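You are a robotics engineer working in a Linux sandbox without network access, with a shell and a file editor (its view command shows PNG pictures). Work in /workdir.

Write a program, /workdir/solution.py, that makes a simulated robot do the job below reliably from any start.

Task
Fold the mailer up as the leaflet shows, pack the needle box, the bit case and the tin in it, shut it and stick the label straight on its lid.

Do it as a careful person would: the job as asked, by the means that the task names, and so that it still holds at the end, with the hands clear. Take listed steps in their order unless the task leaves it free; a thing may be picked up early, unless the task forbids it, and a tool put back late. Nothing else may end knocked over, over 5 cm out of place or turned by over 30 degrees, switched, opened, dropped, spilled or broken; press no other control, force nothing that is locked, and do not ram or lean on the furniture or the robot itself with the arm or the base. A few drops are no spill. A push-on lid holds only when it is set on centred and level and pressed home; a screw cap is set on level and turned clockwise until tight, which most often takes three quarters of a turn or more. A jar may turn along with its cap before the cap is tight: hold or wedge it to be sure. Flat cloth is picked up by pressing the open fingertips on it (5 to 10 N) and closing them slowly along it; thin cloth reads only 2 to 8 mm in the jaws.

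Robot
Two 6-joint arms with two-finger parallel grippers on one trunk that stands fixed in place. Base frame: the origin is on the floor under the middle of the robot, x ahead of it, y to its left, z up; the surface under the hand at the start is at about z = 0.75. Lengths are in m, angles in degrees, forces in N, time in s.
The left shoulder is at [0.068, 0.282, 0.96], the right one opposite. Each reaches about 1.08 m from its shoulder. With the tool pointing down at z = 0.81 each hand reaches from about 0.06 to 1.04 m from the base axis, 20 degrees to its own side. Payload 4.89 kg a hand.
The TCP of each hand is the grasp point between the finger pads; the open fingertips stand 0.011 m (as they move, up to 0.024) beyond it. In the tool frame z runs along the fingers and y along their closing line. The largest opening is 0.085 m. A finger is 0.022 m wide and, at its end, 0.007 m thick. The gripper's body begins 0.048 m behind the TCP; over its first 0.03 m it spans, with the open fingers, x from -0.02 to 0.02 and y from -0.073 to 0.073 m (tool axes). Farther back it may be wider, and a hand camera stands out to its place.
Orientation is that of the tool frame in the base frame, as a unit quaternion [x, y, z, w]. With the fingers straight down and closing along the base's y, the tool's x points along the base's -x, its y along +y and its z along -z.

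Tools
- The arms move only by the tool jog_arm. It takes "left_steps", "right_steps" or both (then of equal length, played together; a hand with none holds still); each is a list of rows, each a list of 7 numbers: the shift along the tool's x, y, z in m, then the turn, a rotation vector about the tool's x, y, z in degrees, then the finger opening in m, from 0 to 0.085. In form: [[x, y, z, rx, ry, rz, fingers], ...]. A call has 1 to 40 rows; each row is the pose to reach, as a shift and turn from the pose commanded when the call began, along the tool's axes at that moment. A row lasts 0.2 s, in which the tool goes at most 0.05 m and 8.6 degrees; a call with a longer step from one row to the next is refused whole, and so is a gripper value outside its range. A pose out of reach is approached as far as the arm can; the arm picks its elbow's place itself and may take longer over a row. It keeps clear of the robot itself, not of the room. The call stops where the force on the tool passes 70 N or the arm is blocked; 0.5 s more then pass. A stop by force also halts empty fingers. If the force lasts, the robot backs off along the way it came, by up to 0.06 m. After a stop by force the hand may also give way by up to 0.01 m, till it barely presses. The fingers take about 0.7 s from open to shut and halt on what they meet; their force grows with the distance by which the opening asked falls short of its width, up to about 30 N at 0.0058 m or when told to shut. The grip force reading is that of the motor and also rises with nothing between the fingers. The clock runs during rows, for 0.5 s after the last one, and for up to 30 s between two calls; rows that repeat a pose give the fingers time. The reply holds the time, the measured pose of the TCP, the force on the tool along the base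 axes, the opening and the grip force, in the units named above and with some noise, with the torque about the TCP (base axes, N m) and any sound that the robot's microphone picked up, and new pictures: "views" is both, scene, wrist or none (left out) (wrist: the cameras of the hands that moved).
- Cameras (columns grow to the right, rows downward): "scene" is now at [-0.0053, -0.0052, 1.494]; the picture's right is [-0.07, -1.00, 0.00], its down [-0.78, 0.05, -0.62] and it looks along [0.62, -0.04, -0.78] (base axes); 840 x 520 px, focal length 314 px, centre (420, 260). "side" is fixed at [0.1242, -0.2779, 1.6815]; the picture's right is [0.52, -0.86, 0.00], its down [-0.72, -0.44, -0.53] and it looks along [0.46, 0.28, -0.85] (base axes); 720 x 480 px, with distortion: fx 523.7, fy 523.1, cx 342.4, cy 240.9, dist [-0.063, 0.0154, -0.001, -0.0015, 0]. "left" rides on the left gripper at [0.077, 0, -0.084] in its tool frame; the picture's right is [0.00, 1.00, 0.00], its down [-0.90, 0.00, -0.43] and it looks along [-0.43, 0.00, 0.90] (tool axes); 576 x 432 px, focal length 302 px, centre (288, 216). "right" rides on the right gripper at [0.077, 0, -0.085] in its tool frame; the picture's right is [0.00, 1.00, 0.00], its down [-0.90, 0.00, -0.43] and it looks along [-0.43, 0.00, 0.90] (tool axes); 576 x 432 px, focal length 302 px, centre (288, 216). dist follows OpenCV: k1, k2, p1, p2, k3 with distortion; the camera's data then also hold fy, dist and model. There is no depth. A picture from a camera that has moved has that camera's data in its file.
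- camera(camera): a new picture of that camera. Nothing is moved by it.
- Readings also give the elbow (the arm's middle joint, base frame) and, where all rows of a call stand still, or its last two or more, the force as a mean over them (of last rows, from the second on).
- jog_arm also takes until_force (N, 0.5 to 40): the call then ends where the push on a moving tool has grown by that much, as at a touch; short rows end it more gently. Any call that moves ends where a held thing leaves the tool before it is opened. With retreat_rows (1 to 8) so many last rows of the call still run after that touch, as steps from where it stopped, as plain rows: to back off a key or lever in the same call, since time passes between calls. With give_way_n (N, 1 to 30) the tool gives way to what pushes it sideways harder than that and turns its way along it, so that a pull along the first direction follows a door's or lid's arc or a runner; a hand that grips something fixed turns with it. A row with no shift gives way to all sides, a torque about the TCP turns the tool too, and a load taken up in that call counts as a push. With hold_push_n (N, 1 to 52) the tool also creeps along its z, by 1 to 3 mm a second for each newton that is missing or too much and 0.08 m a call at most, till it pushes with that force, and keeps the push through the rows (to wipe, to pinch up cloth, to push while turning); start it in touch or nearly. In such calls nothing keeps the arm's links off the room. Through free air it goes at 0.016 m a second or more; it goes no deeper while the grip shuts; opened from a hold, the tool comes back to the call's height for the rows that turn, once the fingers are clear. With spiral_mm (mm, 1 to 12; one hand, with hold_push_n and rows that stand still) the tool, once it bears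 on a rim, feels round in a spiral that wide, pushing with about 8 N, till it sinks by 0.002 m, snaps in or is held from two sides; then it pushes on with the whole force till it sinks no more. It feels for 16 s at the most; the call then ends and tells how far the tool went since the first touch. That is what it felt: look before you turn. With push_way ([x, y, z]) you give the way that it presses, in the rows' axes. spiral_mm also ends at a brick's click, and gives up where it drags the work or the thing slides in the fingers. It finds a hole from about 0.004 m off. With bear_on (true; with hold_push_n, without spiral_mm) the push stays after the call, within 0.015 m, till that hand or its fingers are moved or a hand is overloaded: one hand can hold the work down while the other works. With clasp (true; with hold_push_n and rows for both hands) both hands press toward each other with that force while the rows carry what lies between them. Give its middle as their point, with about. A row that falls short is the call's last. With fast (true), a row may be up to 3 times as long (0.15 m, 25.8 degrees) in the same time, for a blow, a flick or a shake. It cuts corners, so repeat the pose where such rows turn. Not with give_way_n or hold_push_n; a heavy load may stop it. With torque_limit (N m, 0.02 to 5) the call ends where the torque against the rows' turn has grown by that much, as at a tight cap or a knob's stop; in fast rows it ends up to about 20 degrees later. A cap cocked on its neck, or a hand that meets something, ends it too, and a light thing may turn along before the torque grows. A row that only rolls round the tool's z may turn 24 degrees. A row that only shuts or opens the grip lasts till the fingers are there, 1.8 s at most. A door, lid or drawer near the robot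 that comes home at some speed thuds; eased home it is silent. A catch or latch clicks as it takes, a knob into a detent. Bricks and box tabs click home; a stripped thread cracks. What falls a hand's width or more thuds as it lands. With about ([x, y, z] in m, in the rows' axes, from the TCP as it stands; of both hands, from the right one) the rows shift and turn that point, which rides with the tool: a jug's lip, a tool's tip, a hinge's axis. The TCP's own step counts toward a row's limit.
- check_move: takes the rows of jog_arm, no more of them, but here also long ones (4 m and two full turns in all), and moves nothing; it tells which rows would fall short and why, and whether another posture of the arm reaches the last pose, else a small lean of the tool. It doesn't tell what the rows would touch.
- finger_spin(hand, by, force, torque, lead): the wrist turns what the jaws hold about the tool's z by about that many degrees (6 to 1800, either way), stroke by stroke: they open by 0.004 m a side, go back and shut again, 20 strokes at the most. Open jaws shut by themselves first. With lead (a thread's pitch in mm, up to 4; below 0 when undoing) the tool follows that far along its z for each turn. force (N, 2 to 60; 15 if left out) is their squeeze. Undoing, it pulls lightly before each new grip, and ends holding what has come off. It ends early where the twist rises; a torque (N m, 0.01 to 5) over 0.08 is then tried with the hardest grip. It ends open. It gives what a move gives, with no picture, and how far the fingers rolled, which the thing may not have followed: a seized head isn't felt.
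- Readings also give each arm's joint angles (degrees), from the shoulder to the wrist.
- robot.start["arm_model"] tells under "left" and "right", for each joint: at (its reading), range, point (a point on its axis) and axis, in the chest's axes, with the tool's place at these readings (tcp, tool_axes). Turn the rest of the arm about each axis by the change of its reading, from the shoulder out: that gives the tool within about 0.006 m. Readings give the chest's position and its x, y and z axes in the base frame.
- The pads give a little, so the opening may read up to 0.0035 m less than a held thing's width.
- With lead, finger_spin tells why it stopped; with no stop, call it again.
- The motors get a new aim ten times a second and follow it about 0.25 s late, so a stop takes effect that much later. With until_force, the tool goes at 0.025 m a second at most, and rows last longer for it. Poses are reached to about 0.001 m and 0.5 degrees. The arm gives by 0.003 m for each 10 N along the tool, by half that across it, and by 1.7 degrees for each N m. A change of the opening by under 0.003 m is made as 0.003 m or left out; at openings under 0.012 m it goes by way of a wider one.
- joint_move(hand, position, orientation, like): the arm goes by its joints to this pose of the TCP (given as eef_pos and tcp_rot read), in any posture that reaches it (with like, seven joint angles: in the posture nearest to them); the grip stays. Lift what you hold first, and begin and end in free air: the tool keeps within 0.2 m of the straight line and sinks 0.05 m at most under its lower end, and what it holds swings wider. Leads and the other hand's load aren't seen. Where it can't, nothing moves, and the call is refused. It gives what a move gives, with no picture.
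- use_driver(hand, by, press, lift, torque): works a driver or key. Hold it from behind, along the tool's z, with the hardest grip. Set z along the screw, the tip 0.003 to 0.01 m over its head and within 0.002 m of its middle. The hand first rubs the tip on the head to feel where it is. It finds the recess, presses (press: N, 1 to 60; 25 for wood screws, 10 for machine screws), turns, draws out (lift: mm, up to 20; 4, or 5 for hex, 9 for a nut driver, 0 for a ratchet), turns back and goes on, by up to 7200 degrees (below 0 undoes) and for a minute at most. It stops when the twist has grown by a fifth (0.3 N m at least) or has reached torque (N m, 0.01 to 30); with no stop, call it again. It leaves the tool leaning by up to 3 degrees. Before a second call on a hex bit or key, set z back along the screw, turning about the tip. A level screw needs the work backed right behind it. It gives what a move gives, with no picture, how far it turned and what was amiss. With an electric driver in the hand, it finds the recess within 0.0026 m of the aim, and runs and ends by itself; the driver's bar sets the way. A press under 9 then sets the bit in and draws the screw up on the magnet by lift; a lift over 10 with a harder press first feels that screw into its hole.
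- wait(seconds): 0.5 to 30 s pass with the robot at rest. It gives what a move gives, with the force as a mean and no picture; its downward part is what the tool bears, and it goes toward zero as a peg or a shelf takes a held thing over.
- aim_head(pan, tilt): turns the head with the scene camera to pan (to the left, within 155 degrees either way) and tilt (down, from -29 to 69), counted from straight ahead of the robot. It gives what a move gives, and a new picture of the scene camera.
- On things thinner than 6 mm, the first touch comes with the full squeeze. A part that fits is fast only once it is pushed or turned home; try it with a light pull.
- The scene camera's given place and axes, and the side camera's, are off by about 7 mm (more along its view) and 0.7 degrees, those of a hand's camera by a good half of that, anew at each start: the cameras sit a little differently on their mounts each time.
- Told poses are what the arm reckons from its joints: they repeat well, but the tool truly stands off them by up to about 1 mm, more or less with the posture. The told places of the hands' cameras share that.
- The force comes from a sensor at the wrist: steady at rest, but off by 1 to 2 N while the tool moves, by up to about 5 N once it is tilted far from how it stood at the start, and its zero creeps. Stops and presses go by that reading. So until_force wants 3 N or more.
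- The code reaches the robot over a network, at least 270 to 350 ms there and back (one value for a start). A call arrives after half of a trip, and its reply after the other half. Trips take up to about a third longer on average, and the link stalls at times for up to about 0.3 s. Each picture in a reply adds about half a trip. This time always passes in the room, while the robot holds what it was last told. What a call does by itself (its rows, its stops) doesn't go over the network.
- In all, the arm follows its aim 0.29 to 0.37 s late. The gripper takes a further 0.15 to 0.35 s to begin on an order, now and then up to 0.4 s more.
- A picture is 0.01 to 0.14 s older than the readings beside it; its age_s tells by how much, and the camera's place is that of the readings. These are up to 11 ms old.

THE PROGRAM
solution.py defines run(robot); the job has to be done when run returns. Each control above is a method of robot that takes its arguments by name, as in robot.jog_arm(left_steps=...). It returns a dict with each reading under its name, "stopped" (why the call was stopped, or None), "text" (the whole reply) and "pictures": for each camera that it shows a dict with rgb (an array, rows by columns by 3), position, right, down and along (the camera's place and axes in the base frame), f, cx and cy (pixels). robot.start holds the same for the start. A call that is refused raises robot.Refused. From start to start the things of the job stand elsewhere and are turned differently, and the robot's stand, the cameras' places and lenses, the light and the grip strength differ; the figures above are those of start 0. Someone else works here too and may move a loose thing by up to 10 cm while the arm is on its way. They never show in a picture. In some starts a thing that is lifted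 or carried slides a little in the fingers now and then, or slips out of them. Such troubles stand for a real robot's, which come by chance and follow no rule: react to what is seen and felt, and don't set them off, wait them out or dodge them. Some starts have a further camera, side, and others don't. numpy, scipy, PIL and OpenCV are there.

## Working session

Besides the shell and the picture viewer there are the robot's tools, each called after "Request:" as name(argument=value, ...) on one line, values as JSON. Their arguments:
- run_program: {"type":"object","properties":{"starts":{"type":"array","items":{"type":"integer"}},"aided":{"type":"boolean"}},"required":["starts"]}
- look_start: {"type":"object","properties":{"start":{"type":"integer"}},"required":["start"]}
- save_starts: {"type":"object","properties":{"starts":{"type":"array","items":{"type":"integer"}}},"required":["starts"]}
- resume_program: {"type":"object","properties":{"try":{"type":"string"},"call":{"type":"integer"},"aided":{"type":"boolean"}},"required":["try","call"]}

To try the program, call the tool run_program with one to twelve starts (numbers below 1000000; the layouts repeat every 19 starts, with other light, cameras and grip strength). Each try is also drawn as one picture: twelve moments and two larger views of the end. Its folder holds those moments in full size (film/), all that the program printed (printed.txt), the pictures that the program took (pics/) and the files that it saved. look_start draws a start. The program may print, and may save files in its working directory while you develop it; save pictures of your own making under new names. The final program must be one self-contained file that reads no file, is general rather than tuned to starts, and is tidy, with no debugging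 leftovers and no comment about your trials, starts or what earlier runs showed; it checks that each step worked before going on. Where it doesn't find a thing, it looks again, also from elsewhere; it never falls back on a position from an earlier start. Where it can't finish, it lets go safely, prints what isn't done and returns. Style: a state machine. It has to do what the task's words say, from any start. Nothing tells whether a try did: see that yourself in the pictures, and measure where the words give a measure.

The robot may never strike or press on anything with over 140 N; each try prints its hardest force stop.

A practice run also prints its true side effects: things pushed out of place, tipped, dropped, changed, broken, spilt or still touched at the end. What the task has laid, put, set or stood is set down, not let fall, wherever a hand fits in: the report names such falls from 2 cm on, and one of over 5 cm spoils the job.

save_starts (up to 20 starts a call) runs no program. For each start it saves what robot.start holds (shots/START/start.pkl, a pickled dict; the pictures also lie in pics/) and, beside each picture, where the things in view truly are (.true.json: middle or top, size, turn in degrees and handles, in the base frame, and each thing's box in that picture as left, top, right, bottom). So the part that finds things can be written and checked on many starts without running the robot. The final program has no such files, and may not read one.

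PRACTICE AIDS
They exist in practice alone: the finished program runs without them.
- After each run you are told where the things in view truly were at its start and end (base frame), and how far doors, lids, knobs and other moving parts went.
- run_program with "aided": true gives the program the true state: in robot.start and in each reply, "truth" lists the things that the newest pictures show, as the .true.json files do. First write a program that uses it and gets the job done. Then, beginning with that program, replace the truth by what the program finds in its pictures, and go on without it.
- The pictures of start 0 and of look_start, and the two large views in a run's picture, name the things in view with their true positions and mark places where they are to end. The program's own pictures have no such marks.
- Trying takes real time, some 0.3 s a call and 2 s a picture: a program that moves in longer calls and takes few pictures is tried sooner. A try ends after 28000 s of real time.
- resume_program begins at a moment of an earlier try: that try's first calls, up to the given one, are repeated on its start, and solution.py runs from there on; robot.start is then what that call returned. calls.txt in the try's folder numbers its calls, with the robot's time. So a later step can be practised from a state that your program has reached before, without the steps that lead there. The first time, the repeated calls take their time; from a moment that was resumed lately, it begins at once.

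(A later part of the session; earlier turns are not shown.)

```bash
cd /workdir && cat dev/src/d_pack.py dev/src/e_label.py dev/src/z_dev.py
```

```text
    # packing

    def pick(self, item, width, off=0.0):
        """Take a thing (a Place whose x runs along it) across its width with the left hand, off its middle by off."""
        arms, cam = self.arms, -X * np.sign(item.R[0, 0] or 1)
        up, wide = Z + 0.12 * cam, min(width + 26, OPEN)
        arms.arrive(-1, item.pose(off * cam + 70 * Z, up, cam, wide), item.pose(off * cam + 28 * Z, up, cam, wide, width))
        arms.go(-1, item.pose(off * cam + 6 * Z, up, cam, wide, width), until_force=8)
        if abs(arms.grip(-1, 0) - width + 1) > 5:
            raise Trouble("the thing is not between the jaws")
        self.note("picked", -1)

    def put_in(self, x, y, width):
        arms = self.arms

        def pose(z, x=x):
            return self.box.pose(vec(x, y, z), Z - 0.12 * Y, -Y, 0, width)

        arms.go(-1, arms.shifted(-1, 25 * Z), pose(30, -215), pose(88, -165), pose(88), pose(32), holding=True, speed=30)
        arms.move({-1: [pose(14)]}, holding=True, until_force=6)
        arms.move({-1: [pose(5)]}, speed=1.5, holding=True, until_force=3)
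        self.note("set", -1)
        arms.grip(-1, width + 5)
        arms.go(-1, arms.shifted(-1, 26 * Z), speed=12)

    def push_aside(self, start, end, y):
        """Shove a thing along the floor of the box with shut fingers."""
        def pose(x, z):
            return self.box.pose(vec(x, y, z), Z - 0.12 * Y, -Y)

        arms = self.arms
        arms.go(-1, *[pose(start, 34)] * 4)
        arms.go(-1, pose(start, 9), until_force=6)
        arms.go(-1, pose(end, 9), pose(end, 9), speed=4)
        self.note("pushed", -1)
        arms.go(-1, pose((start + end) / 2, 10), pose((start + end) / 2, 100), pose(-200, 100))

    # shutting

    def hold_packed(self, side):
        self.hold(side, (0, 0), vec(0.3 * side, -0.25, 1), -Y, 0, 30, CARD + 17)

    def fold_wing(self, side):
        def pose(a):
            return self.push_pose(wing(side, a), 40, 42, vec(0.82 * side, 0.35 * min(0, cos(a + 20)), 0.57), -Y)

        arms, first = self.arms, pose(-16)
        arms.arrive(side, first._replace(p=first.p + self.box.R @ vec(70 * side, 0, 25)), first)
        for a0, a1 in ((-16, 45), (45, 100), (100, 140), (140, 170)):
            arms.go(side, *map(pose, steps(a0, a1, 8)))
            self.note(f"wing {a1}", side)
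        arms.wait(3)
        arms.go(side, *map(pose, steps(170, 60, 14)))
        arms.go(side, arms.shifted(side, self.box.R @ vec(60 * side, 0, 40)))
        self.note("wing done", side)

    def hold_rim(self, side):
        """Press on the outer edge of a side wall's top, clear of the lid's way."""
        def pose(z):
            return self.box.pose(vec(104.5 * side, 0, z), vec(0.4 * side, 0, 1), side * X, 56)

        self.arms.arrive(side, pose(120), pose(84), pose(73))
        self.arms.bear(side, 30)
        self.note("rim held", side)

    def fold_flap(self, side):
        """Press on the flap's edge and lead it down along its arc."""
        def pose(a, squeeze):
            edge = flap(a).at(FLAP - squeeze, 0, -CARD / 2)
            return self.box.pose(edge + np.interp(a, (0, 80, 110), (-1, 3, -2)) * Y, vec(0.2 * side, 0, 1), -Y)

        arms = self.arms
        arms.arrive(side, pose(0, -45)._replace(p=self.rest_pose(side).p + 95 * Z), pose(0, -45), pose(0, -10))
        for a0, a1 in ((0, 15), (15, 35), (35, 70), (70, 108)):
            arms.go(side, *[pose(a, np.interp(a, (0, 6, 30, 70), (2, 4, 4, 0))) for a in steps(a0, a1, 3.5)], speed=5)
            self.note(f"flap {a1}", side)
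        arms.go(side, arms.shifted(side, 75 * Z), speed=15)
        self.note("flap done", side)

    def fold_lid(self, side):
        """Break the lid's crease from behind."""
        def pose(a):
            return self.push_pose(lid(a), 88, 0, vec(0.15 * side, 0, 1), side * X)

        arms, first = self.arms, pose(-9)
        arms.arrive(side, first._replace(p=first.p + 75 * Z), first)
        for a0, a1 in ((-9, 25), (25, 62)):
            arms.go(side, *map(pose, steps(a0, a1, 4)))
            self.note(f"lid {a1}", side)
        arms.go(side, *map(pose, steps(62, 30, 8)))
        arms.go(side, arms.shifted(side, 45 * Z))
        self.note("lid let go", side)

    def shut_lid(self, side):
        """One finger leads the lid down while the other tucks the flap in behind the front wall."""
        arms = self.arms

        def straddle(a, bent, rise=0.0):
            back, front = lid(a).at(LID - 24, 0, -CARD / 2), flap(bent, a).at(30, 0, -CARD / 2)
            up = unit(np.cross(front - back, X))
            return self.box.pose((back + front) / 2 + rise * up, up, side * X, np.linalg.norm(front - back))

        def press(a, lean):
            across = -cos(lean) * Y - sin(lean) * Z
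            return self.box.pose(lid(a).at(LID - 24, 0, -CARD / 2) + 30 * across, cos(lean) * Z - sin(lean) * Y, side * X, 60)

        arms.arrive(side, straddle(42, 62, 45), straddle(42, 62, 20))
        arms.go(side, straddle(42, 62), speed=5)
        self.note("straddled", side)
        arms.go(side, *[straddle(46, b) for b in steps(62, 120, 4)], *[straddle(46, 120)] * 2)
        self.note("flap in", side)
        arms.go(side, *[straddle(a, 120) for a in steps(46, 58, 2)])
        self.note("lid 58", side)
        arms.go(side, *[straddle(a, np.interp(a, (58, 68), (120, 112))) for a in steps(58, 68, 2)])
        self.note("lid 68", side)
        arms.go(side, *[press(68, 22)] * 3, *[press(a, np.interp(a, (68, 86), (22, 0))) for a in steps(68, 86, 2)], speed=4, spin=3)
        self.note("lid 86", side)
        arms.touch(side, 14, 10)
        self.note("lid home", side)
        arms.wait(10)
        self.note("waited", side)
        arms.go(side, arms.shifted(side, 60 * Z), speed=6)
        self.note("lid free", side)

    # labelling

    def label_pose(self, label, gap=0.0, rise=0.0, back=0.0, aside=0.0):
        """Jaws on the overhanging corner at the right end of a label; that end is bent up between them."""
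        end = Panel(vec(27, 0, rise), X, Y, Z).folded(45)
        pose = self.pinch_pose(Panel(end.at(0, 0, aside), end.u, end.e, end.n), 5, -14, -25, -1, gap, label)
        return pose._replace(p=pose.p - back * pose.R[:, 2])

    def take_label(self, label):
        arms = self.arms
        arms.arrive(1, self.label_pose(label, 32, 50, 50), self.label_pose(label, 32, 0, 40, -10))
        self.note("before label", 1)
        arms.go(1, self.label_pose(label, 32, 0, 2, -10), until_force=6)
        self.note("round label", 1)
        arms.go(1, *[self.label_pose(label, 14, 0, 2, -6)] * 3, *[self.label_pose(label, 14, 0, 1, -2)] * 2)
        arms.grip(1, 0)
        self.note("label pinched", 1)
        arms.go(1, self.label_pose(label, 0, 14), speed=3)
        self.note("label peeling", 1)
        arms.go(1, self.label_pose(label, 0, 70), speed=6)
        self.note("label lifted", 1)

    def lay_label(self):
        arms, spot = self.arms, Place(*self.box.world(vec(20, 0, 0))[:2], self.box.yaw, TABLE + 70.6)

        def presser(x, z):
            return spot.pose(vec(x, 0, z), vec(-0.25, 0, 1), -X, 18)

        arms.arrive(1, self.label_pose(spot, 0, 70), speed=20, spin=4)
        self.note("label over lid", 1)
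        arms.go(1, self.label_pose(spot, 0, 30), speed=5)
        self.note("label low", 1)
        arms.go(1, self.label_pose(spot, 0, 8), speed=3)
        self.note("label laid", 1)
        for x in (-32, -10):
            arms.arrive(-1, presser(x, 40), presser(x, 14))
            arms.touch(-1, 20, 6)
            self.note(f"pressed {x}", -1)
        arms.go(1, *[self.label_pose(spot, 14, 8, 0, 7)] * 4)
        self.note("label let go", 1)
        for shift in (8, 8, 14):
            arms.go(1, arms.shifted(1, shift * spot.R[:, 0]), speed=2)
            self.note("drawn off", 1)
        arms.go(1, arms.backed(1, 60))
        self.retire(1)
        for x in (8, 24, 40):
            arms.go(-1, arms.shifted(-1, 14 * Z))
            arms.arrive(-1, presser(x, 14))
            arms.touch(-1, 20, 6)
            self.note(f"pressed {x}", -1)
        arms.go(-1, arms.shifted(-1, 30 * Z), speed=8)

# ---- dev harness
import builtins
def print(*a):
    with open('log.txt','a') as f: builtins.print(*a,file=f)
LOCAL={'mailer':(0,0),'mailer back wall':(0,54),'mailer front wall':(0,-54),'mailer lid':(0,121.6),'mailer tuck flap':(0,226.8)}
for sd,sg in(('left',-1),('right',1)):
    LOCAL.update({f'mailer {sd} back ear':(95*sg,88.6),f'mailer {sd} front ear':(95*sg,-88.6),f'mailer {sd} outer wall':(98.3*sg,0),f'mailer {sd} wall top':(166.3*sg,0),f'mailer {sd} inner wall':(173.1*sg,0),f'mailer {sd} lid wing':(87*sg,172.8)})
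def short(n): return ''.join(w[0] for w in n.split()[1:]).upper()
class Dev:
    def __init__(s,robot,arms): s.r=robot; s.a=arms; s.cams=[c for c in('scene','side') if c in robot.start['pictures']] or ['scene']; s.T={}; s.prev={}; s.snd=[]; s.tap(robot,arms)
    def tap(s,robot,arms):
        class R:
            def __getattr__(_,n):
                f=getattr(robot,n)
                if n not in('jog_arm','wait'): return f
                def g(**k):
                    r=f(**k); s.snd+=[l for l in r['text'].split('\n') if 'sound' in l.lower() or 'click' in l.lower()]
                    return r
                return g
        arms.robot=R()
    def look(s,cams=None):
        T={}
        for c in cams or s.cams:
            T.update({t['name']:t for t in s.r.camera(camera=c).get('truth',[])})
        s.T=T; return T
    def frame(s,flat=True):
        T=s.look(['scene','left','right']); A=[];B=[]
        for n,t in T.items():
            if n in LOCAL and (flat or n=='mailer' or 'outer' in n or n.endswith(('back wall','front wall'))):
                A.append(LOCAL[n]); B.append(np.array(t.get('pivot',t['centre'])[:2])*1000)
        A=np.array(A,float);B=np.array(B); a=A-A.mean(0); b=B-B.mean(0)
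        th=np.degrees(np.arctan2((a[:,0]*b[:,1]-a[:,1]*b[:,0]).sum(),(a*b).sum())) if len(A)>2 else T['mailer']['yaw']
        o=B.mean(0)-turn(Z,th)[:2,:2]@A.mean(0); print('frame',o.round(1),round(th,2),len(A)); return Place(o[0],o[1],th)
    def note(s,box,text,side,look=True):
        a=s.a; T=s.look() if look else {t['name']:t for t in a.reply.get('truth',[])}; o=[]
        for n,t in T.items():
            if 'now' in t and abs(t['now']-s.prev.get(n,0))>0.9: o.append(f"{short(n)}={t['now']:.0f}"); s.prev[n]=t['now']
            elif n=='mailer':
                d=box.local(np.array(t['centre'])*1000)[:2]; y=wrap(t['yaw']-box.yaw)
                if np.abs(d).max()>1.4 or abs(y)>.9 or t['tilt']: o.append(f"M{d.round().astype(int).tolist()}y{y:.0f}t{t['tilt']}")
        snd=s.snd; s.snd=[]
        print(f"[{a.reply['clock']:.0f}] {text} {HAND[side][0]}{box.local(a.tip(side)).round().astype(int).tolist()} F{(a.force(side)@box.R).round().astype(int).tolist()} g{a.opening(side):.0f}".replace(', ',','),*o,*snd)
ITEMS={'needle box':(78,44,18),'bit case':(72,36,17),'tin':(51,51,17)}
def dev_prepare(robot,A,F,D,x=None,y=130):
    T={t['name']:t for t in robot.start['truth']}; F.box=B=D.frame(); x=x or float(np.clip(B.origin[0]-20,470,660))
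    W=Place(0,0,0)
    for i,n in enumerate(sorted(ITEMS,key=lambda n:-T[n]['centre'][1])):
        t=T[n]; c=np.array(t['centre'])*1000; yaw=wrap(t['yaw'],180) if n!='tin' else 0; cam=-vec(cos(yaw),sin(yaw),0); w=ITEMS[n][1]
        A.arrive(-1,W.pose((c[0],c[1],90),Z,cam,w+24),W.pose((c[0],c[1],4),Z,cam,w+24,w)); A.grip(-1,0)
        d=(x-40+110*i,y+470)
        A.go(-1,A.shifted(-1,25*Z),W.pose((*d,29),Z,-X,0,w),W.pose((*d,4.5),Z,-X,0,w)); A.grip(-1,w+20); A.go(-1,A.shifted(-1,90*Z))
    F.box=B=D.frame()
    A.arrive(-1,B.pose((0,0,100),Z,-Y,70),B.pose((0,0,6),Z,-Y,70)); A.touch(-1,8,6)
    z=B.local(A.tip(-1))[2]; mid=Place((B.origin[0]+x)/2,(B.origin[1]+y)/2,B.yaw)
    A.go(-1,*[p.pose((0,0,z-1),Z,-Y,70) for p in(mid,Place(x,y,-90))],speed=20,spin=4); D.note(Place(x,y,-90),'dragged',-1)
    A.move({-1:[A.shifted(-1,30*Z)]}); F.box=Place(x,y,-90); F.retire(-1,1); F.box=D.frame()
```

```bash
cd /workdir && cat dev/e4.py; echo ------; cat dev/e7.py; echo ------; cat dev/e9.py; echo -----; cat dev/e10.py; echo -----; cat dev/dry.py; echo ----; cat dev/d1.py
```

```text
def run(robot):
    A=Arms(robot); F=Folder(A); D=Dev(robot,A); F.note=lambda t,s:D.note(F.box,t,s)
    try:
        dev_prepare(robot,A,F,D)
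        F.raise_wall(1,-1); F.box=D.frame(False); F.raise_wall(-1,1); F.box=D.frame(False)
        for s in(-1,1):
            F.hold_inside(-s)
            for e in(-1,1): F.fold_ear(s,e)
            if s<0: F.retire(-1,1); F.box=D.frame(False)
        for s in(1,-1):
            if s<0: F.hold_inside(-s)
            F.raise_side(s); F.roll_side(s); F.retire(-1,1); F.box=D.frame(False)
    except Trouble as e: print('TROUBLE',e)
------
def run(robot):
    A=Arms(robot); F=Folder(A); D=Dev(robot,A)
    def note(t,s):
        if t.startswith(('wing 4','wing 10','wing 14','flap 1','flap 3','flap 7','picked')): return
        D.note(F.box,t,s)
        if t in('set','pushed'):
            D.look(['scene','left']); print('   ',[(n[:3],F.box.local(np.array(D.T[n]['centre'])*1000).round().tolist(),round(wrap(D.T[n]['yaw']-F.box.yaw-90,180))) for n in ITEMS if n in D.T and D.T[n]['centre'][1]<.2])
        if 'label' in t or 'pressed' in t or 'drawn' in t or t=='end':
            T=dict(D.T); T.update(D.look(['right','left'])); l=T.get('label')
            if l: print('   label',F.box.local(np.array(l['centre'])*1000).round().tolist(),round(l['yaw']-F.box.yaw),l['tilt'],l['size'],l['foot_top_z'])
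    F.note=note; F.box=Place(632,-37.3,-93.7)
    try:
        for c,w,off,px,py,p in(((571,600),44,0,-22,4,(14,-19.5)),((792,601),51,0,19,16,(-20,14)),((683,601),36,20,1.5,-16,None)):
            F.pick(Place(*c,0),w,off); F.put_in(px,py,w)
            if p: F.push_aside(*p,py)
        A.go(-1,A.shifted(-1,60*Z)); F.box=D.frame(False); F.box=Place(*F.box.origin[:2],-93.7)
        F.hold_packed(-1); F.fold_wing(1); F.retire(-1,1); F.hold_packed(1); F.fold_wing(-1); F.retire(-1,1)
        F.box=D.frame(False); F.box=Place(*F.box.origin[:2],-93.7)
        F.hold_rim(1); F.fold_flap(-1); F.fold_lid(-1); F.shut_lid(-1); F.retire(-1,1); A.wait(10); F.note('retired',1)
        F.box=D.frame(False)
        A.go(-1,F.box.pose((-170,-40,110),vec(-.2,0,1),-X,18))
        F.take_label(Place(805,-351,-92,826)); F.lay_label(); F.retire(-1,1); A.wait(20); F.note('end',1)
    except (Trouble,AssertionError) as e: print('TROUBLE',e)
------

def run(robot):
    A=Arms(robot); F=Folder(A); D=Dev(robot,A); F.note=lambda t,s:D.note(F.box,t,s)
    W=Place(0,0,0)
    try:
        A.both({s:[W.pose(vec(500,-600*s,250),Z,-X,OPEN)] for s in HAND})
        robot.aim_head(pan=8,tilt=52)
        T={t['name']:t for t in robot.start['truth']}
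        B=F.box=D.frame(); G=Place(*B.origin[:2],-90)
        for y,a in((-20,0),(40,65),(110,125)):
            A.both({s:[G.pose(vec(150*s,y,175),Z,sin(a)*s*X-cos(a)*Y,OPEN)] for s in HAND}); D.frame()
        l=T['label']; L=Place(l['centre'][0]*1000,l['centre'][1]*1000,l['yaw'],826)
        A.arrive(1,L.pose(vec(0,0,110),Z,-Y,OPEN)); D.look(['right'])
        A.arrive(1,W.pose(vec(500,-600,250),Z,-X,OPEN))
        x=float(np.clip(B.origin[0]-30,470,660))
        for i,n in enumerate(sorted(ITEMS,key=lambda n:-T[n]['centre'][1])):
            t=T[n]; c=np.array(t['centre'])*1000
            A.arrive(-1,W.pose((c[0],c[1],110),Z,-X,OPEN)); t=D.look(['left']).get(n,t); print(n,c,t['centre']); c=np.array(t['centre'])*1000
            yaw=wrap(t['yaw'],180) if n!='tin' else 0; cam=-vec(cos(yaw),sin(yaw),0); w=ITEMS[n][1]
            A.arrive(-1,W.pose((c[0],c[1],45),Z,cam,w+24)); t=D.look(['left']).get(n,t); print(n,t['centre'])
            A.go(-1,W.pose((c[0],c[1],5),Z,cam,w+24,w),until_force=8); print(A.grip(-1,0))
            d=(x-50+95*i,600)
            A.go(-1,A.shifted(-1,22*Z),W.pose((*d,27),Z,-X,0,w),W.pose((*d,5.5),Z,-X,0,w),holding=True); print(A.grip(-1,w+20)); A.go(-1,A.shifted(-1,90*Z))
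        F.retire(-1,1); F.box=B=D.frame()
        F.drag([Place(B.origin[0]-15,B.origin[1]+70,B.yaw),Place(x,130,-90)])
        F.box=D.frame()
    except Trouble as e: print('TROUBLE',e)
-----
def run(robot):
    A=Arms(robot); F=Folder(A); D=Dev(robot,A); F.note=lambda t,s:D.note(F.box,t,s)
    def poses(place,z,lean): return {s:place.pose(vec(85*s,0,z),vec(lean*s,0,1),-Y,30) for s in HAND}
    def fr():
        t=D.look(['scene'])['mailer']; return Place(t['centre'][0]*1000,t['centre'][1]*1000,t['yaw'])
    F.box=fr(); sg=1
    for name,z,lean,speed,opt in(('pos-1',-1,0,8,{}),('pos-6',-6,0,8,{}),('pos-6fast',-6,0,20,{}),('pos-3lean',-3,.12,8,{}),('hp20',4,0,8,dict(hold_push_n=20)),('hp9',4,0,8,dict(hold_push_n=9)),('pos+1',1,0,8,{})):
        B=F.box; A.both({s:[poses(B,h,lean)[s] for h in(25,10)] for s in HAND})
        A.both({s:[poses(B,z,lean)[s]]*6 for s in HAND},speed=4,**opt); f0=[A.force(s).round().tolist() for s in HAND]
        G=Place(B.origin[0],B.origin[1]+80*sg,B.yaw+8*sg); sg=-sg
        A.both({s:[poses(G,z,lean)[s]] for s in HAND},speed=speed,**opt); f1=[A.force(s).round().tolist() for s in HAND]
        for s in HAND: A.resync(s)
        A.move({s:[A.shifted(s,30*Z)] for s in HAND})
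        for s in HAND: A.resync(s)
        F.box=N=fr(); print(name,f0,f1,(N.origin-B.origin).round(),N.yaw-B.yaw)
-----
"""Kinematic dry run: fake robot + clearance report."""
import sys,numpy as np
sys.path.insert(0,'/workdir/dev')
from kin import ik,LIM
from scipy.spatial.transform import Rotation as Rot
def tl(g): return np.sqrt(57.5**2-(g/2-5.7)**2)-33
_c={}
def hand_pts(g):
    """(x,y,z,radius,ispad) in tool frame, mm"""
    g=round(g/4)*4
    if g in _c: return _c[g]
    T=tl(g); P=[]; d=55+7*min(1,g/60); sd=(T+48+16-3*g/85)
    for sg in(-1,1):
        for x in(-9,0,9):
            for s in np.arange(2,37,6): P+=[(x,sg*(g/2+2),T-s,2,1),(x,sg*(g/2+6),T-s,2,1)]
        for x in(-8,8):
            for t in np.linspace(0,1,4): P.append((x,sg*(g/2+5+20.5*t),T-36-15*t,5.5,0))
        for x in(-4,4):
            for t in np.linspace(0,1,6): P.append((x,sg*((g/2+25.5)*(1-t)+d*t),(T-51)*(1-t)-(64+14*g/85)*t,6.5,0))
        for x in(-13,13):
            for t in np.linspace(0,1,6): P.append((x,sg*((g/2+7.5)*(1-t)+13*t),(T-44.5)*(1-t)-78*t,6,0))
    for z in(-72,-85,-100,-115,-130):
        for a in np.arange(0,360,30): P.append((31*np.cos(np.radians(a)),31*np.sin(np.radians(a)),z,7,0))
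    for x in(72,96):
        for y in(-14,14):
            for z in(-86,-108): P.append((x,y,z,7,0))
    P.append((55,0,-108,8,0))
    for z in(-150,-175,-200): P.append((0,0,z,40,0))
    _c[g]=np.array(P,float); return _c[g]
def body(h,p,R,g):
    k=ik(h,p/1000,R); H=hand_pts(g); pts=[np.column_stack([H[:,:3]@R.T+p,H[:,3:]])]
    B,E,V,W,n,a,z=[k[x]*(1000 if x in'BEVW' else 1) for x in('B','E','V','W','n','a','z')]
    def cap(A,Bb,r):
        m=int(np.linalg.norm(Bb-A)/25)+2; pts.append(np.column_stack([np.linspace(A,Bb,m),np.full(m,r),np.zeros(m)]))
    cap(W+z*40,W-z*20,42); cap(W,V+134*n-a*20,42); cap(V+134*n,V-15*n,44); cap(E+7*n,V+7*n,42); cap(E-10*n,E+165*n,62); cap(E+138*n,B+138*n,55)
    return k,np.vstack(pts)
def boxdist(P,c,R,half):
    q=np.abs((P[:,:3]-c)@R)-half
    return np.linalg.norm(np.maximum(q,0),axis=1)+np.minimum(q.max(1),0)-P[:,3]
class Fake:
    class Refused(Exception): pass
    def __init__(s,start=None):
        s.st={'left':[np.array([600,330,1040.]),np.diag([-1.,1,-1]),85.],'right':[np.array([600,-330,1060.]),np.diag([-1.,1,-1]),85.]}
        if start:
            for h in s.st: s.st[h]=[np.array(start[h+'_eef_pos'])*1000,Rot.from_quat(start[h+'_tcp_rot']).as_matrix(),85.]
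        s.t=0; s.obst={}; s.worst={}; s.F={'left':0,'right':0}; s.q={}; s.start=s.reply(); s.bod={h:body(h,*v)[1] for h,v in s.st.items()}; s.held=3.0
    def reply(s,stopped=None):
        r={'stopped':stopped,'text':'','clock':round(s.t,1),'pictures':{}}
        for h,(p,R,g) in s.st.items():
            r.update({h+'_eef_pos':(p/1000).tolist(),h+'_tcp_rot':Rot.from_matrix(R).as_quat().tolist(),h+'_finger_gap':max(g,getattr(s,'held',3))/1000,h+'_contact_force':[0,0,s.F[h]],h+'_ft_torque':[0,0,0]})
        return r
    def low(s,k,v):
        if v<s.worst.get(k,(1e9,))[0]: s.worst[k]=(v,s.t)
    def check(s,hs):
        for h in hs:
            k,P=body(h,*s.st[h]); s.bod[h]=P; q=k['q']; c=h[0]
            s.low(c+'reach',812-k['D']*1000); s.low(c+'lim',min((q-LIM[:,0])[[0,1,3,5]].min(),(LIM[:,1]-q)[[0,1,2,3,5]].min())); s.low(c+'sing',min(q[4],180-q[4])-8)
            if h in s.q: s.low(c+'rate',36-np.abs(q-s.q[h]).max())
            s.q[h]=q; N=P[P[:,4]==0]
            s.low(c+'table',(N[:,2]-N[:,3]).min()-750)
            for n,o in s.obst.items(): s.low(c+':'+n,boxdist(N if n[0]=='.' else P,*o).min())
        A,B=s.bod['left'],s.bod['right']
        s.low('arms',(np.linalg.norm(A[:,None,:3]-B[None,:,:3],axis=2)-A[:,None,3]-B[None,:,3]).min()-10)
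    def jog_arm(s,views=None,until_force=None,hold_push_n=None,fast=False,**kw):
        st={h:kw[h+'_steps'] for h in s.st if h+'_steps' in kw}; b={h:list(s.st[h]) for h in st}; n=len(list(st.values())[0]); s.t+=0.85; assert n<=40
        until_force=until_force if until_force and until_force<4 else None
        if until_force: n=max(1,n//3)
        for i in range(n):
            for h,rows in st.items():
                r=rows[i]; p=b[h][0]+b[h][1]@np.array(r[:3])*1000; R=b[h][1]@Rot.from_rotvec(np.radians(r[3:6])).as_matrix()
                assert np.linalg.norm(p-s.st[h][0])<=50*(3 if fast else 1) and np.degrees(Rot.from_matrix(R.T@s.st[h][1]).magnitude())<=8.6*(3 if fast else 1) and 0<=r[6]<=.085,(r,i)
                s.st[h]=[p,R,r[6]*1000]; s.F[h]=hold_push_n or 0
            s.t+=0.2; s.check(st)
        return s.reply('touch' if until_force else None)
    def wait(s,seconds): s.t+=seconds+.3; return s.reply()
    def report(s,tag,thr=12):
        w=' '.join(f'{k}={v[0]:.0f}' for k,v in s.worst.items() if v[0]<thr); s.worst={}
        if w: print(f'  [{s.t:.0f}] {tag}: {w}')
def panel_box(box,pn,r0,r1,t0,t1,th=1.5):
    return (box.world(pn.at((r0+r1)/2,(t0+t1)/2)),box.R@np.column_stack([pn.u,pn.e,pn.n]),np.array([(r1-r0)/2,(t1-t0)/2,th]))
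----
import sys; sys.path.insert(0,'dev')
from dry import *
for f in('a_core','c_fold'): exec(open(f'dev/src/{f}.py').read())
for x,y,yaw in((480,120,-90),(650,120,-90),(628,-38,-94)):
    print('##',x,y); r=Fake(); A=Arms(r); F=Folder(A); F.box=B=Place(x,y,yaw); F.note=lambda t,s:r.report(t,6)
    O=r.obst; O['leaflet']=(B.world((0,420,130)),B.R,vec(300,50,130))
    A.both({s:[F.rest_pose(s)] for s in HAND})
    O['.front']=panel_box(B,long_wall(-1,88),0,68,-95,95)
    O['.back']=panel_box(B,long_wall(1,88),0,235,-90,90)
    for s in HAND:
        O[f'.wing{s}']=panel_box(B,wing(s,0),0,58,45,78); O[f'.wingb{s}']=panel_box(B,wing(s,0),0,35,18,87)
    F.hold_inside(-1); r.report('hold',6)
    F.square_wall(1,-1); F.square_wall(1,1); F.raise_side(1); F.roll_side(1)
```

```bash
cd /workdir && cat dev/off.py; echo -----; cat dev/t1.py; echo -----; cat dev/t2.py; echo ----; cat dev/t3.py; echo ----; cat dev/lay.py; echo ---; cat dev/mont.py; cat dev/out.sh; ls runs; nproc; free -g
```

```text
import sys,glob,json,time; sys.path.insert(0,'/workdir/dev')
from PIL import Image
exec(''.join(open(f).read() for f in sorted(glob.glob('/workdir/dev/src/[a-b]*_*.py'))))
np.set_printoptions(precision=2,suppress=True,linewidth=200)
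def pic(f):
    c=json.load(open(f.replace('.png','.json'))); c['rgb']=np.array(Image.open(f).convert('RGB')); return c
def newm(): return {k:np.zeros(7) for k in('scene','left','right')}
def V(f,m): return View(f.split('_')[-1][:-4],pic(f),m)
def draw(view,f,shape,place,reach=4,k=2):
    im=cv2.resize(pic(f)['rgb'],None,fx=k,fy=k,interpolation=cv2.INTER_CUBIC)
    for face in shape.faces[::2]: cv2.polylines(im,[np.round((view.project(place.world(face))+.5)*k*8-4).clip(-3e4,3e4).astype(np.int32)],True,(255,255,0),1,cv2.LINE_AA,3)
    for u in view.edges(shape,place,reach)[2]: cv2.circle(im,tuple(np.round((u+.5)*k-.5).astype(int).tolist()),2,(255,0,0),-1)
    return im
-----
from off import *
flat=Shape({}); res=[]
for st,tr in((3,(620.8,133.9,-99.29)),(4,(555.7,-55.1,-92.19)),(5,(611.8,30.9,-98.84)),(9,(548.4,4.0,-56.25)),(13,(490.2,-159.1,-126.35))):
    fs=sorted(glob.glob(f'/workdir/runs/027_start{st}/pics/*.png')); fs=[f for f in fs if 'side' not in f and '/000_' not in f]
    m=newm(); t0=time.time(); v0=V(fs[0],m); P=search_mailer(v0,flat,Place(600,0,0),300,np.arange(-180,180,3)); t1=time.time()
    use=[fs[0]]+[f for f in fs[4:13] if 'scene' not in f]; vs=[V(f,m) for f in use]
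    P1,q=fit_mailer(vs[:1],flat,P)
    P2,q2=fit_mailer(vs,flat,P1,(20,10,5,3),True)
    print(st,'coarse',P.origin[:2]-tr[:2],P.yaw-tr[2],'scene',P1.origin[:2]-tr[:2],round(P1.yaw-tr[2],2),round(q,2),'all',P2.origin[:2]-tr[:2],round(P2.yaw-tr[2],2),round(q2,2),f'{t1-t0:.1f}s {time.time()-t1:.1f}s')
    print('   ',*[(k,v) for k,v in m.items()])
    o=[]; import pickle; pickle.dump(m,open(f'/tmp/mount{st}.pkl','wb'))
    for v in vs:
        p,n,w,s=v.edges(flat,P2,4); r=((w-v.project(P2.world(p)))*n).sum(1); Q,_=fit_mailer([v],flat,P2,(4,))
        o.append(f'{v.name[0]} n{len(p)} m{r.mean():.2f} s{r.std():.2f} {(Q.origin-P2.origin)[:2].round(1)}')
        if v.name!='scene':
            g=(v.project(P2.world(p+[1,0,0]))-v.project(P2.world(p))); h=(v.project(P2.world(p+[0,1,0]))-v.project(P2.world(p))); G=np.column_stack([(g*n).sum(1),(h*n).sum(1)]); L=np.linalg.norm(G,axis=1)
            res.append(np.column_stack([p,G/L[:,None],r/L]))
    print('   ',' | '.join(o))
import pickle
res=np.vstack(res); np.save('/tmp/res.npy',res)
im=np.full((900,1040,3),255,np.uint8)
for x,y,z,a,b,r in res: cv2.circle(im,(int(520+2*(x+a*r*8)),int(610-2*(y+b*r*8))),1,(255,0,0) if z>1.5 else (0,0,255),-1)
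for f in flat.faces[::2]: cv2.polylines(im,[np.round(f[:,:2]*[2,-2]+[520,610]).astype(np.int32)],True,(0,0,0))
Image.fromarray(im).save('/tmp/m.png')
-----
from off import *
import pickle
from lay import truth
def tr(f):
    d=json.load(open(f.replace('.png','.true.json'))); d=d if isinstance(d,list) else d.get('things',d); return {t['name']:t for t in d}
def show(n,s,t,per=180):
    if not s: return f'{n[:3]} NONE'
    p=s.place if hasattr(s,'place') else s
    return f"{n[:3]} {(p.origin[:2]-np.array(t['centre'][:2])*1000).round(1)} {wrap(p.yaw-t['yaw'],180)*(n!='tin'):.1f}"+(f' {s.length:.0f}x{s.width:.0f}' if hasattr(s,'place') else '')
for st in(3,4,5,9,13):
    m=pickle.load(open(f'/tmp/mount{st}.pkl','rb')); T=truth(st); d=f'/workdir/runs/027_start{st}/pics/'
    v=V(d+'002_scene.png',m)
    print(st,'scene',*[show(i.name,find_item(v,i,vec(650,250),500),T[i.name]) for i in(NEEDLES,BITS,TIN)],show('label',find_label(v,vec(650,-300),400,826),T['label']),sep=' | ')
    f=sorted(glob.glob(d+'*_right.png'))[5]; print('   ',show('label',find_label(V(f,m),np.array(T['label']['centre'])*1000,100,826),T['label']))
    order=sorted((NEEDLES,BITS,TIN),key=lambda i:-T[i.name]['centre'][1])
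    print('   ',*[show(order[k//2].name,find_item(V(f,m),order[k//2],np.array(T[order[k//2].name]['centre'])*1000,110),T[order[k//2].name]) for k,f in enumerate(sorted(glob.glob(d+'*_left.png'))[5:11])],sep=' | ')
for st in range(19):
    v=V(f'/workdir/shots/{st}/pics/000_scene.png',newm()); T=truth(st)
    print(st,*[show(i.name,find_item(v,i,vec(650,250),500),T[i.name]) for i in(NEEDLES,BITS,TIN)],show('label',find_label(v,vec(650,-300),400,826),T['label']),sep=' | ')
----
from off import *
d='/workdir/runs/026_start15/pics/'; m=newm()
A={('wall',1):90,('wall',-1):90}
for s in(-1,1): A.update({('ear',s,1):90,('ear',s,-1):90,('outer',s):90,('roll',s):180})
fs=sorted(glob.glob(d+'*_right.png')); print([f[-13:-10] for f in fs])
def trio(f):
    n=int(f[-13:-10]); return [d+f'{n-2}_scene.png',d+f'{n-1}_left.png',f]
W={**A,('wing',1):95,('wing',-1):95}; C={**W,'flap':88,'lid':91}; ims=[]
for f,a in((fs[2],W),(fs[3],C)):
    t=trio(f); vs=[V(x,m) for x in t]; sh=Shape(a); P=search_mailer(vs[0],sh,Place(600,0,-90),140,np.arange(-120,-59,3)); Q,q=fit_mailer(vs,sh,P); print(P.origin,P.yaw,Q.origin,Q.yaw,q,likeness(vs,Q,sh,Shape(A)))
    ims.append(draw(vs[0],t[0],sh,Q,6,3)[330:330+432,1000:1576]); ims.append(draw(vs[2],t[2],sh,Q,6,1)[::-1,::-1])
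f=fs[4]; v=V(f,m); L=find_label(v,vec(805,-351),100,826); print(L and (L.origin,L.yaw)); ims.append(pic(f)['rgb'][::-1,::-1]); ims.append(pic(fs[5])['rgb'][::-1,::-1])
Image.fromarray(np.vstack([np.hstack(ims[:3]),np.hstack(ims[3:])])).save('/tmp/m.png')
----
import json,glob,numpy as np,cv2
def truth(i):
    T={}
    for f in sorted(glob.glob(f'shots/{i}/**/*.true.json',recursive=True)):
        d=json.load(open(f)); d=d if isinstance(d,list) else d.get('things',d)
        for t in d: T[t['name']]=t
    return T
HALF=[(0,-122.5),(95,-122.5),(120,-119),(144,-105),(144,-57),(166,-56),(166,-51),(242,-48),(242,48),(166,51),(166,56),(144,57),(144,105),(120,119),(95,124),(118,135),(146,168),(146,199),(87,221),(82,270),(62,289.5),(0,289.5)]
OUT=np.array(HALF+[(-x,y) for x,y in HALF[::-1]],float)
if __name__=='__main__':
    im=np.full((4*260,5*320,3),255,np.uint8); k=0.36
    for i in range(19):
        T=truth(i); m=T['mailer']; a=np.radians(m['yaw']); R=np.array([[np.cos(a),-np.sin(a)],[np.sin(a),np.cos(a)]]); o=np.array(m['centre'][:2])
        c=np.array([160+320*(i%5),150+260*(i//5)]); px=lambda P:np.round(c+np.array(P)*[k,-k]).astype(np.int32)
        cv2.fillPoly(im,[px(OUT)],(140,180,210)); cv2.putText(im,f"{i} x{o[0]:.2f} y{o[1]:.2f} {m['yaw']+90:.0f}",tuple(map(int,c+[-150,100])),0,0.5,(0,0,0))
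        for n,col in(('label feeder',(70,70,70)),('label',(200,200,200)),('needle box',(255,0,0)),('bit case',(0,200,220)),('tin',(0,0,255))):
            if n not in T: continue
            t=T[n]; b=np.radians(t['yaw']); Q=np.array([[np.cos(b),-np.sin(b)],[np.sin(b),np.cos(b)]])
            P=(np.array([[1,1],[1,-1],[-1,-1],[-1,1]])*np.array(t['size'][:2])/2)@Q.T+t['centre'][:2]
            cv2.fillPoly(im,[px((P-o)@R*1000)],col)
    cv2.imwrite('/tmp/m.png',im)
---
import sys
from PIL import Image, ImageDraw
def mont(files,out,cols=3,rot=True,scale=1.0):
    ims=[]
    for f in files:
        im=Image.open(f).convert('RGB')
        if rot and ('_left' in f or '_right' in f): im=im.rotate(180)
        if scale!=1: im=im.resize((int(im.width*scale),int(im.height*scale)),Image.LANCZOS)
        d=ImageDraw.Draw(im); d.rectangle((0,0,110,12),fill='black'); d.text((2,0),f.split('/')[-1],fill='yellow'); ims.append(im)
    W=max(i.width for i in ims);H=max(i.height for i in ims)
    o=Image.new('RGB',(W*min(cols,len(ims)),H*((len(ims)+cols-1)//cols)))
    for i,im in enumerate(ims): o.paste(im,((i%cols)*W,(i//cols)*H))
    o.save(out)
if __name__=='__main__':
    a=sys.argv[1:]; cols=3; scale=1.0; rot=True
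    while a[0].startswith('-'):
        if a[0]=='-c': cols=int(a[1]); a=a[2:]
        elif a[0]=='-s': scale=float(a[1]); a=a[2:]
        elif a[0]=='-n': rot=False; a=a[1:]
    mont(a,'/tmp/m.png',cols,rot,scale)
#!/bin/bash
cd /workdir; date; for d in $(ls -d runs/* | tail -${1:-1}); do echo "#### $d"; cut -c1-${2:-190} $d/log.txt; tail -5 $d/printed.txt; done
002_start4
003_start4
004_start4
005_start10
005_start12
005_start15
005_start16
005_start4
005_start5
006_start12
006_start15
006_start16
006_start4
007_start12
007_start15
007_start4
008_start16
008_start4
009_start12
009_start15
009_start4
010_start15
010_start16
010_start4
010_start5
011_start15
011_start4
012_start15
013_start15
014_start15
015_start15
016_start15
017_start15
018_start15
019_start15
020_start15
021_start15
022_start15
023_start15
024_start15
025_start15
026_start15
027_start13
027_start3
027_start4
027_start5
027_start9
028_start17
2
               total        used        free      shared  buff/cache   available
Mem:               3           0           3           0           0           3
Swap:              0           0           0
```

View /workdir/start0/pics/000_scene.png

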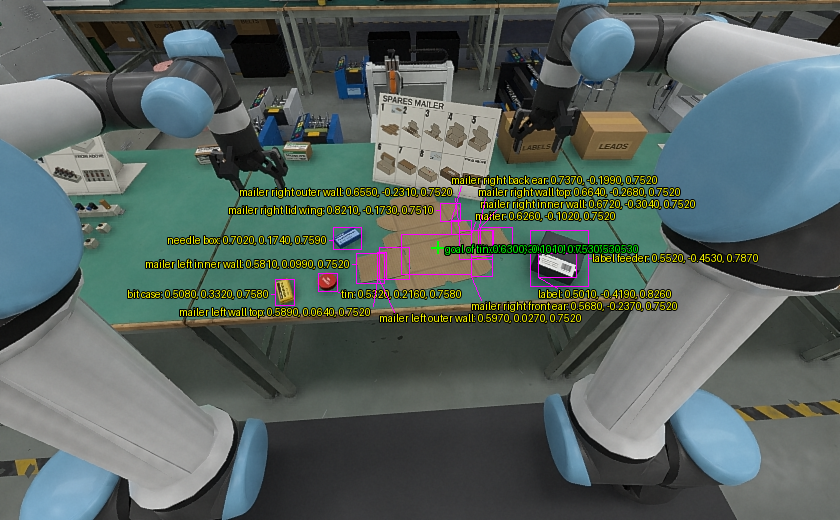

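```bash
cd /workdir && python3 dev/lay.py && cp /tmp/m.png /tmp/lay.png && ls runs/026_start15/pics | head -80 && ls runs/023_start15/pics | wc -l && ls runs/012_start15/pics | wc -l; cat runs/026_start15/log.txt | cut -c1-170 | head -90
```

```text
373_scene.json
373_scene.png
374_scene.json
374_scene.png
375_left.json
375_left.png
381_scene.json
381_scene.png
382_scene.json
382_scene.png
383_left.json
383_left.png
392_scene.json
392_scene.png
393_scene.json
393_scene.png
394_left.json
394_left.png
400_scene.json
400_scene.png
401_scene.json
401_scene.png
402_left.json
402_left.png
411_scene.json
411_scene.png
412_scene.json
412_scene.png
413_left.json
413_left.png
417_scene.json
417_scene.png
418_left.json
418_left.png
419_right.json
419_right.png
427_scene.json
427_scene.png
431_scene.json
431_scene.png
442_scene.json
442_scene.png
446_scene.json
446_scene.png
449_scene.json
449_scene.png
450_left.json
450_left.png
451_right.json
451_right.png
454_scene.json
454_scene.png
461_scene.json
461_scene.png
464_scene.json
464_scene.png
466_scene.json
466_scene.png
469_scene.json
469_scene.png
472_scene.json
472_scene.png
474_scene.json
474_scene.png
476_scene.json
476_scene.png
478_scene.json
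478_scene.png
480_scene.json
480_scene.png
482_scene.json
482_scene.png
484_scene.json
484_scene.png
486_scene.json
486_scene.png
491_scene.json
491_scene.png
492_scene.json
492_scene.png
60
34
[543] set l[-22,4,9] F[0,0,1] g44 BW=89 FW=89 LIW=93 LOW=90 LFE=90 LWT=86 RIW=90 ROW=90 RFE=90 RWT=89
    [('nee', [-22.0, 5.0, 12.0], 0)]
[554] pushed l[-19,4,9] F[0,0,0] g0
    [('nee', [-54.0, 4.0, 12.0], 1)]
[577] set l[19,14,9] F[0,1,1] g50
    [('nee', [-54.0, 5.0, 12.0], 1), ('tin', [19.0, 14.0, 12.0], -34)]
[588] pushed l[14,16,9] F[-1,0,0] g0 L=-1
    [('nee', [-55.0, 4.0, 12.0], 1), ('tin', [51.0, 16.0, 11.0], -31)]
[610] set l[3,-17,9] F[0,-1,1] g36
    [('nee', [-55.0, 4.0, 12.0], 1), ('bit', [3.0, 2.0, 12.0], 0), ('tin', [51.0, 16.0, 11.0], -31)]
frame [633.  -37.7] -93.71 3
[634] wing 170 r[49,35,110] F[3,-2,3] g0 RLW=163 L=-2
[642] wing done r[175,24,150] F[1,0,0] g0
[667] wing 170 l[-50,35,111] F[-2,-1,-2] g0 LLW=162
[675] wing done l[-176,25,151] F[0,0,-2] g0
frame [634.2 -37.9] -93.84 4
[686] rim held r[104,1,66] F[-1,-3,30] g59 RLW=95 LLW=94
[703] flap done l[0,-7,232] F[0,0,-1] g0 TF=56 L=0
[710] lid 25 l[0,25,153] F[-1,3,0] g0 L=23 BW=91
[713] lid 62 l[0,-20,116] F[-1,2,2] g0 L=59
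[717] lid let go l[0,17,194] F[0,0,0] g0 L=30
[720] straddled l[0,-22,136] F[-1,0,2] g49 TF=62 L=40
[725] flap in l[0,-18,122] F[0,-4,4] g30 TF=109 L=47 BW=89
[728] lid 58 l[0,-27,106] F[0,-4,3] g30 L=58
[731] lid 68 l[0,-33,90] F[0,-3,2] g34 TF=104 L=68 LIW=94
[737] lid 86 l[0,-57,77] F[0,1,2] g60 TF=95 L=84 LWT=85
[741] lid home l[0,-55,66] F[0,1,8] g61 TF=88 L=92
[752] waited l[0,-55,66] F[0,1,8] g61
[755] lid free l[0,-56,121] F[-1,0,0] g60 BW=91
[772] retired r[270,-110,190] F[0,0,-1] g56
frame [635.  -37.6] -93.54 5
[780] before label r[367,159,97] F[1,-1,2] g32
   label [302.0, 189.0, 76.0] 2 0 [0.09, 0.044, 0.0] [0.825, 0.826]
[784] round label r[341,175,73] F[2,-1,2] g32
   label [302.0, 189.0, 76.0] 2 0 [0.09, 0.044, 0.0] [0.825, 0.826]
[789] label pinched r[337,175,84] F[4,-2,15] g4
   label [300.0, 189.0, 82.0] 2 0 [0.09, 0.044, 0.0] [0.825, 0.839]
[792] label peeling r[333,176,93] F[1,-1,2] g0
   label [299.0, 190.0, 88.0] 2 6 [0.09, 0.044, 0.0] [0.825, 0.85]
[796] label lifted r[334,176,149] F[1,-1,2] g0
   label [310.0, 190.0, 122.0] 3 51 [0.09, 0.044, 0.0] [0.837, 0.906]
[802] label over lid r[51,-14,144] F[1,-1,3] g0
   label [27.0, 1.0, 117.0] 1 50 [0.09, 0.044, 0.0] [0.833, 0.901]
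[806] label low r[51,-14,105] F[1,-1,2] g0
   label [18.0, 0.0, 91.0] 1 26 [0.09, 0.044, 0.0] [0.82, 0.862]
[810] label laid r[51,-14,83] F[2,-1,6] g0 M[-2, 0]y-0t0
   label [16.0, 0.0, 80.0] 1 1 [0.09, 0.044, 0.0] [0.819, 0.841]
[818] pressed -32 l[-12,1,72] F[0,0,1] g18 M[-2, 0]y-0t0
   label [16.0, 0.0, 80.0] 0 2 [0.09, 0.044, 0.0] [0.819, 0.841]
[824] pressed -10 l[10,0,72] F[-1,0,0] g18 M[-2, 0]y-0t0
   label [16.0, 0.0, 80.0] 0 2 [0.09, 0.044, 0.0] [0.819, 0.841]
[827] label let go r[46,-15,88] F[1,-1,2] g14 M[-3, 0]y-0t0
   label [15.0, -0.0, 80.0] -1 2 [0.09, 0.044, 0.0] [0.818, 0.841]
[830] drawn off r[54,-14,88] F[1,-1,2] g14 M[-3, 0]y-0t0
   label [17.0, 0.0, 78.0] -1 2 [0.09, 0.044, 0.0] [0.818, 0.837]
[833] drawn off r[62,-14,87] F[1,-1,3] g14 M[-3, 0]y-0t0
   label [19.0, 0.0, 69.0] -1 2 [0.09, 0.044, 0.0] [0.818, 0.82]
[837] drawn off r[76,-14,87] F[1,-1,2] g14 M[-3, 0]y-0t0
   label [19.0, 0.0, 69.0] -1 2 [0.09, 0.044, 0.0] [0.818, 0.82]
[849] pressed 8 l[28,0,72] F[0,-1,1] g18 M[-3, 0]y-0t0
   label [19.0, 0.0, 69.0] -1 2 [0.09, 0.044, 0.0] [0.818, 0.82]
[857] pressed 24 l[44,0,72] F[0,-1,1] g18 M[-3, 0]y-0t0
   label [19.0, 0.0, 69.0] -1 2 [0.09, 0.044, 0.0] [0.818, 0.82]
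[864] pressed 40 l[60,0,72] F[0,0,1] g18 M[-3, 0]y-0t0
   label [19.0, 0.0, 69.0] -1 2 [0.09, 0.044, 0.0] [0.818, 0.82]
[891] end r[271,-112,189] F[0,0,-1] g14 M[-3, 0]y-0t0
   label [19.0, 0.0, 69.0] -1 2 [0.09, 0.044, 0.0] [0.818, 0.82]
```

View /tmp/lay.png

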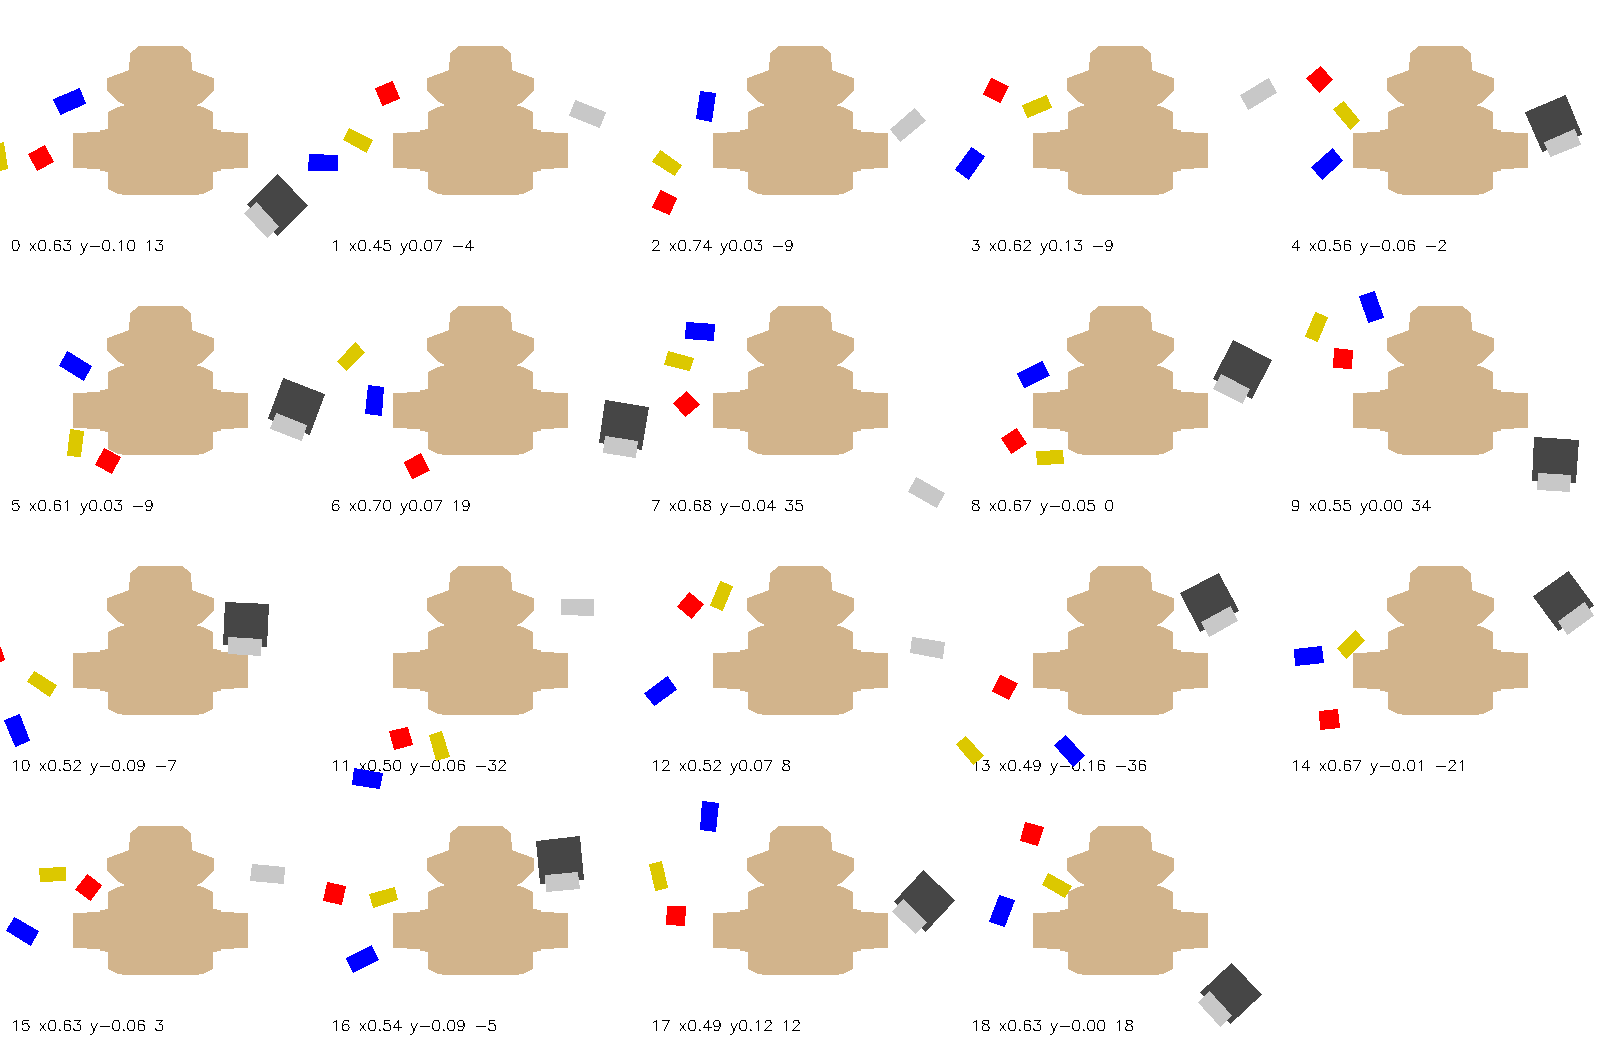

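```bash
cd /workdir && python3 dev/mont.py -c 2 runs/027_start13/pics/002_scene.png runs/027_start9/pics/002_scene.png runs/026_start15/pics/449_scene.png runs/027_start4/pics/002_scene.png
```

```text
(no output)
```

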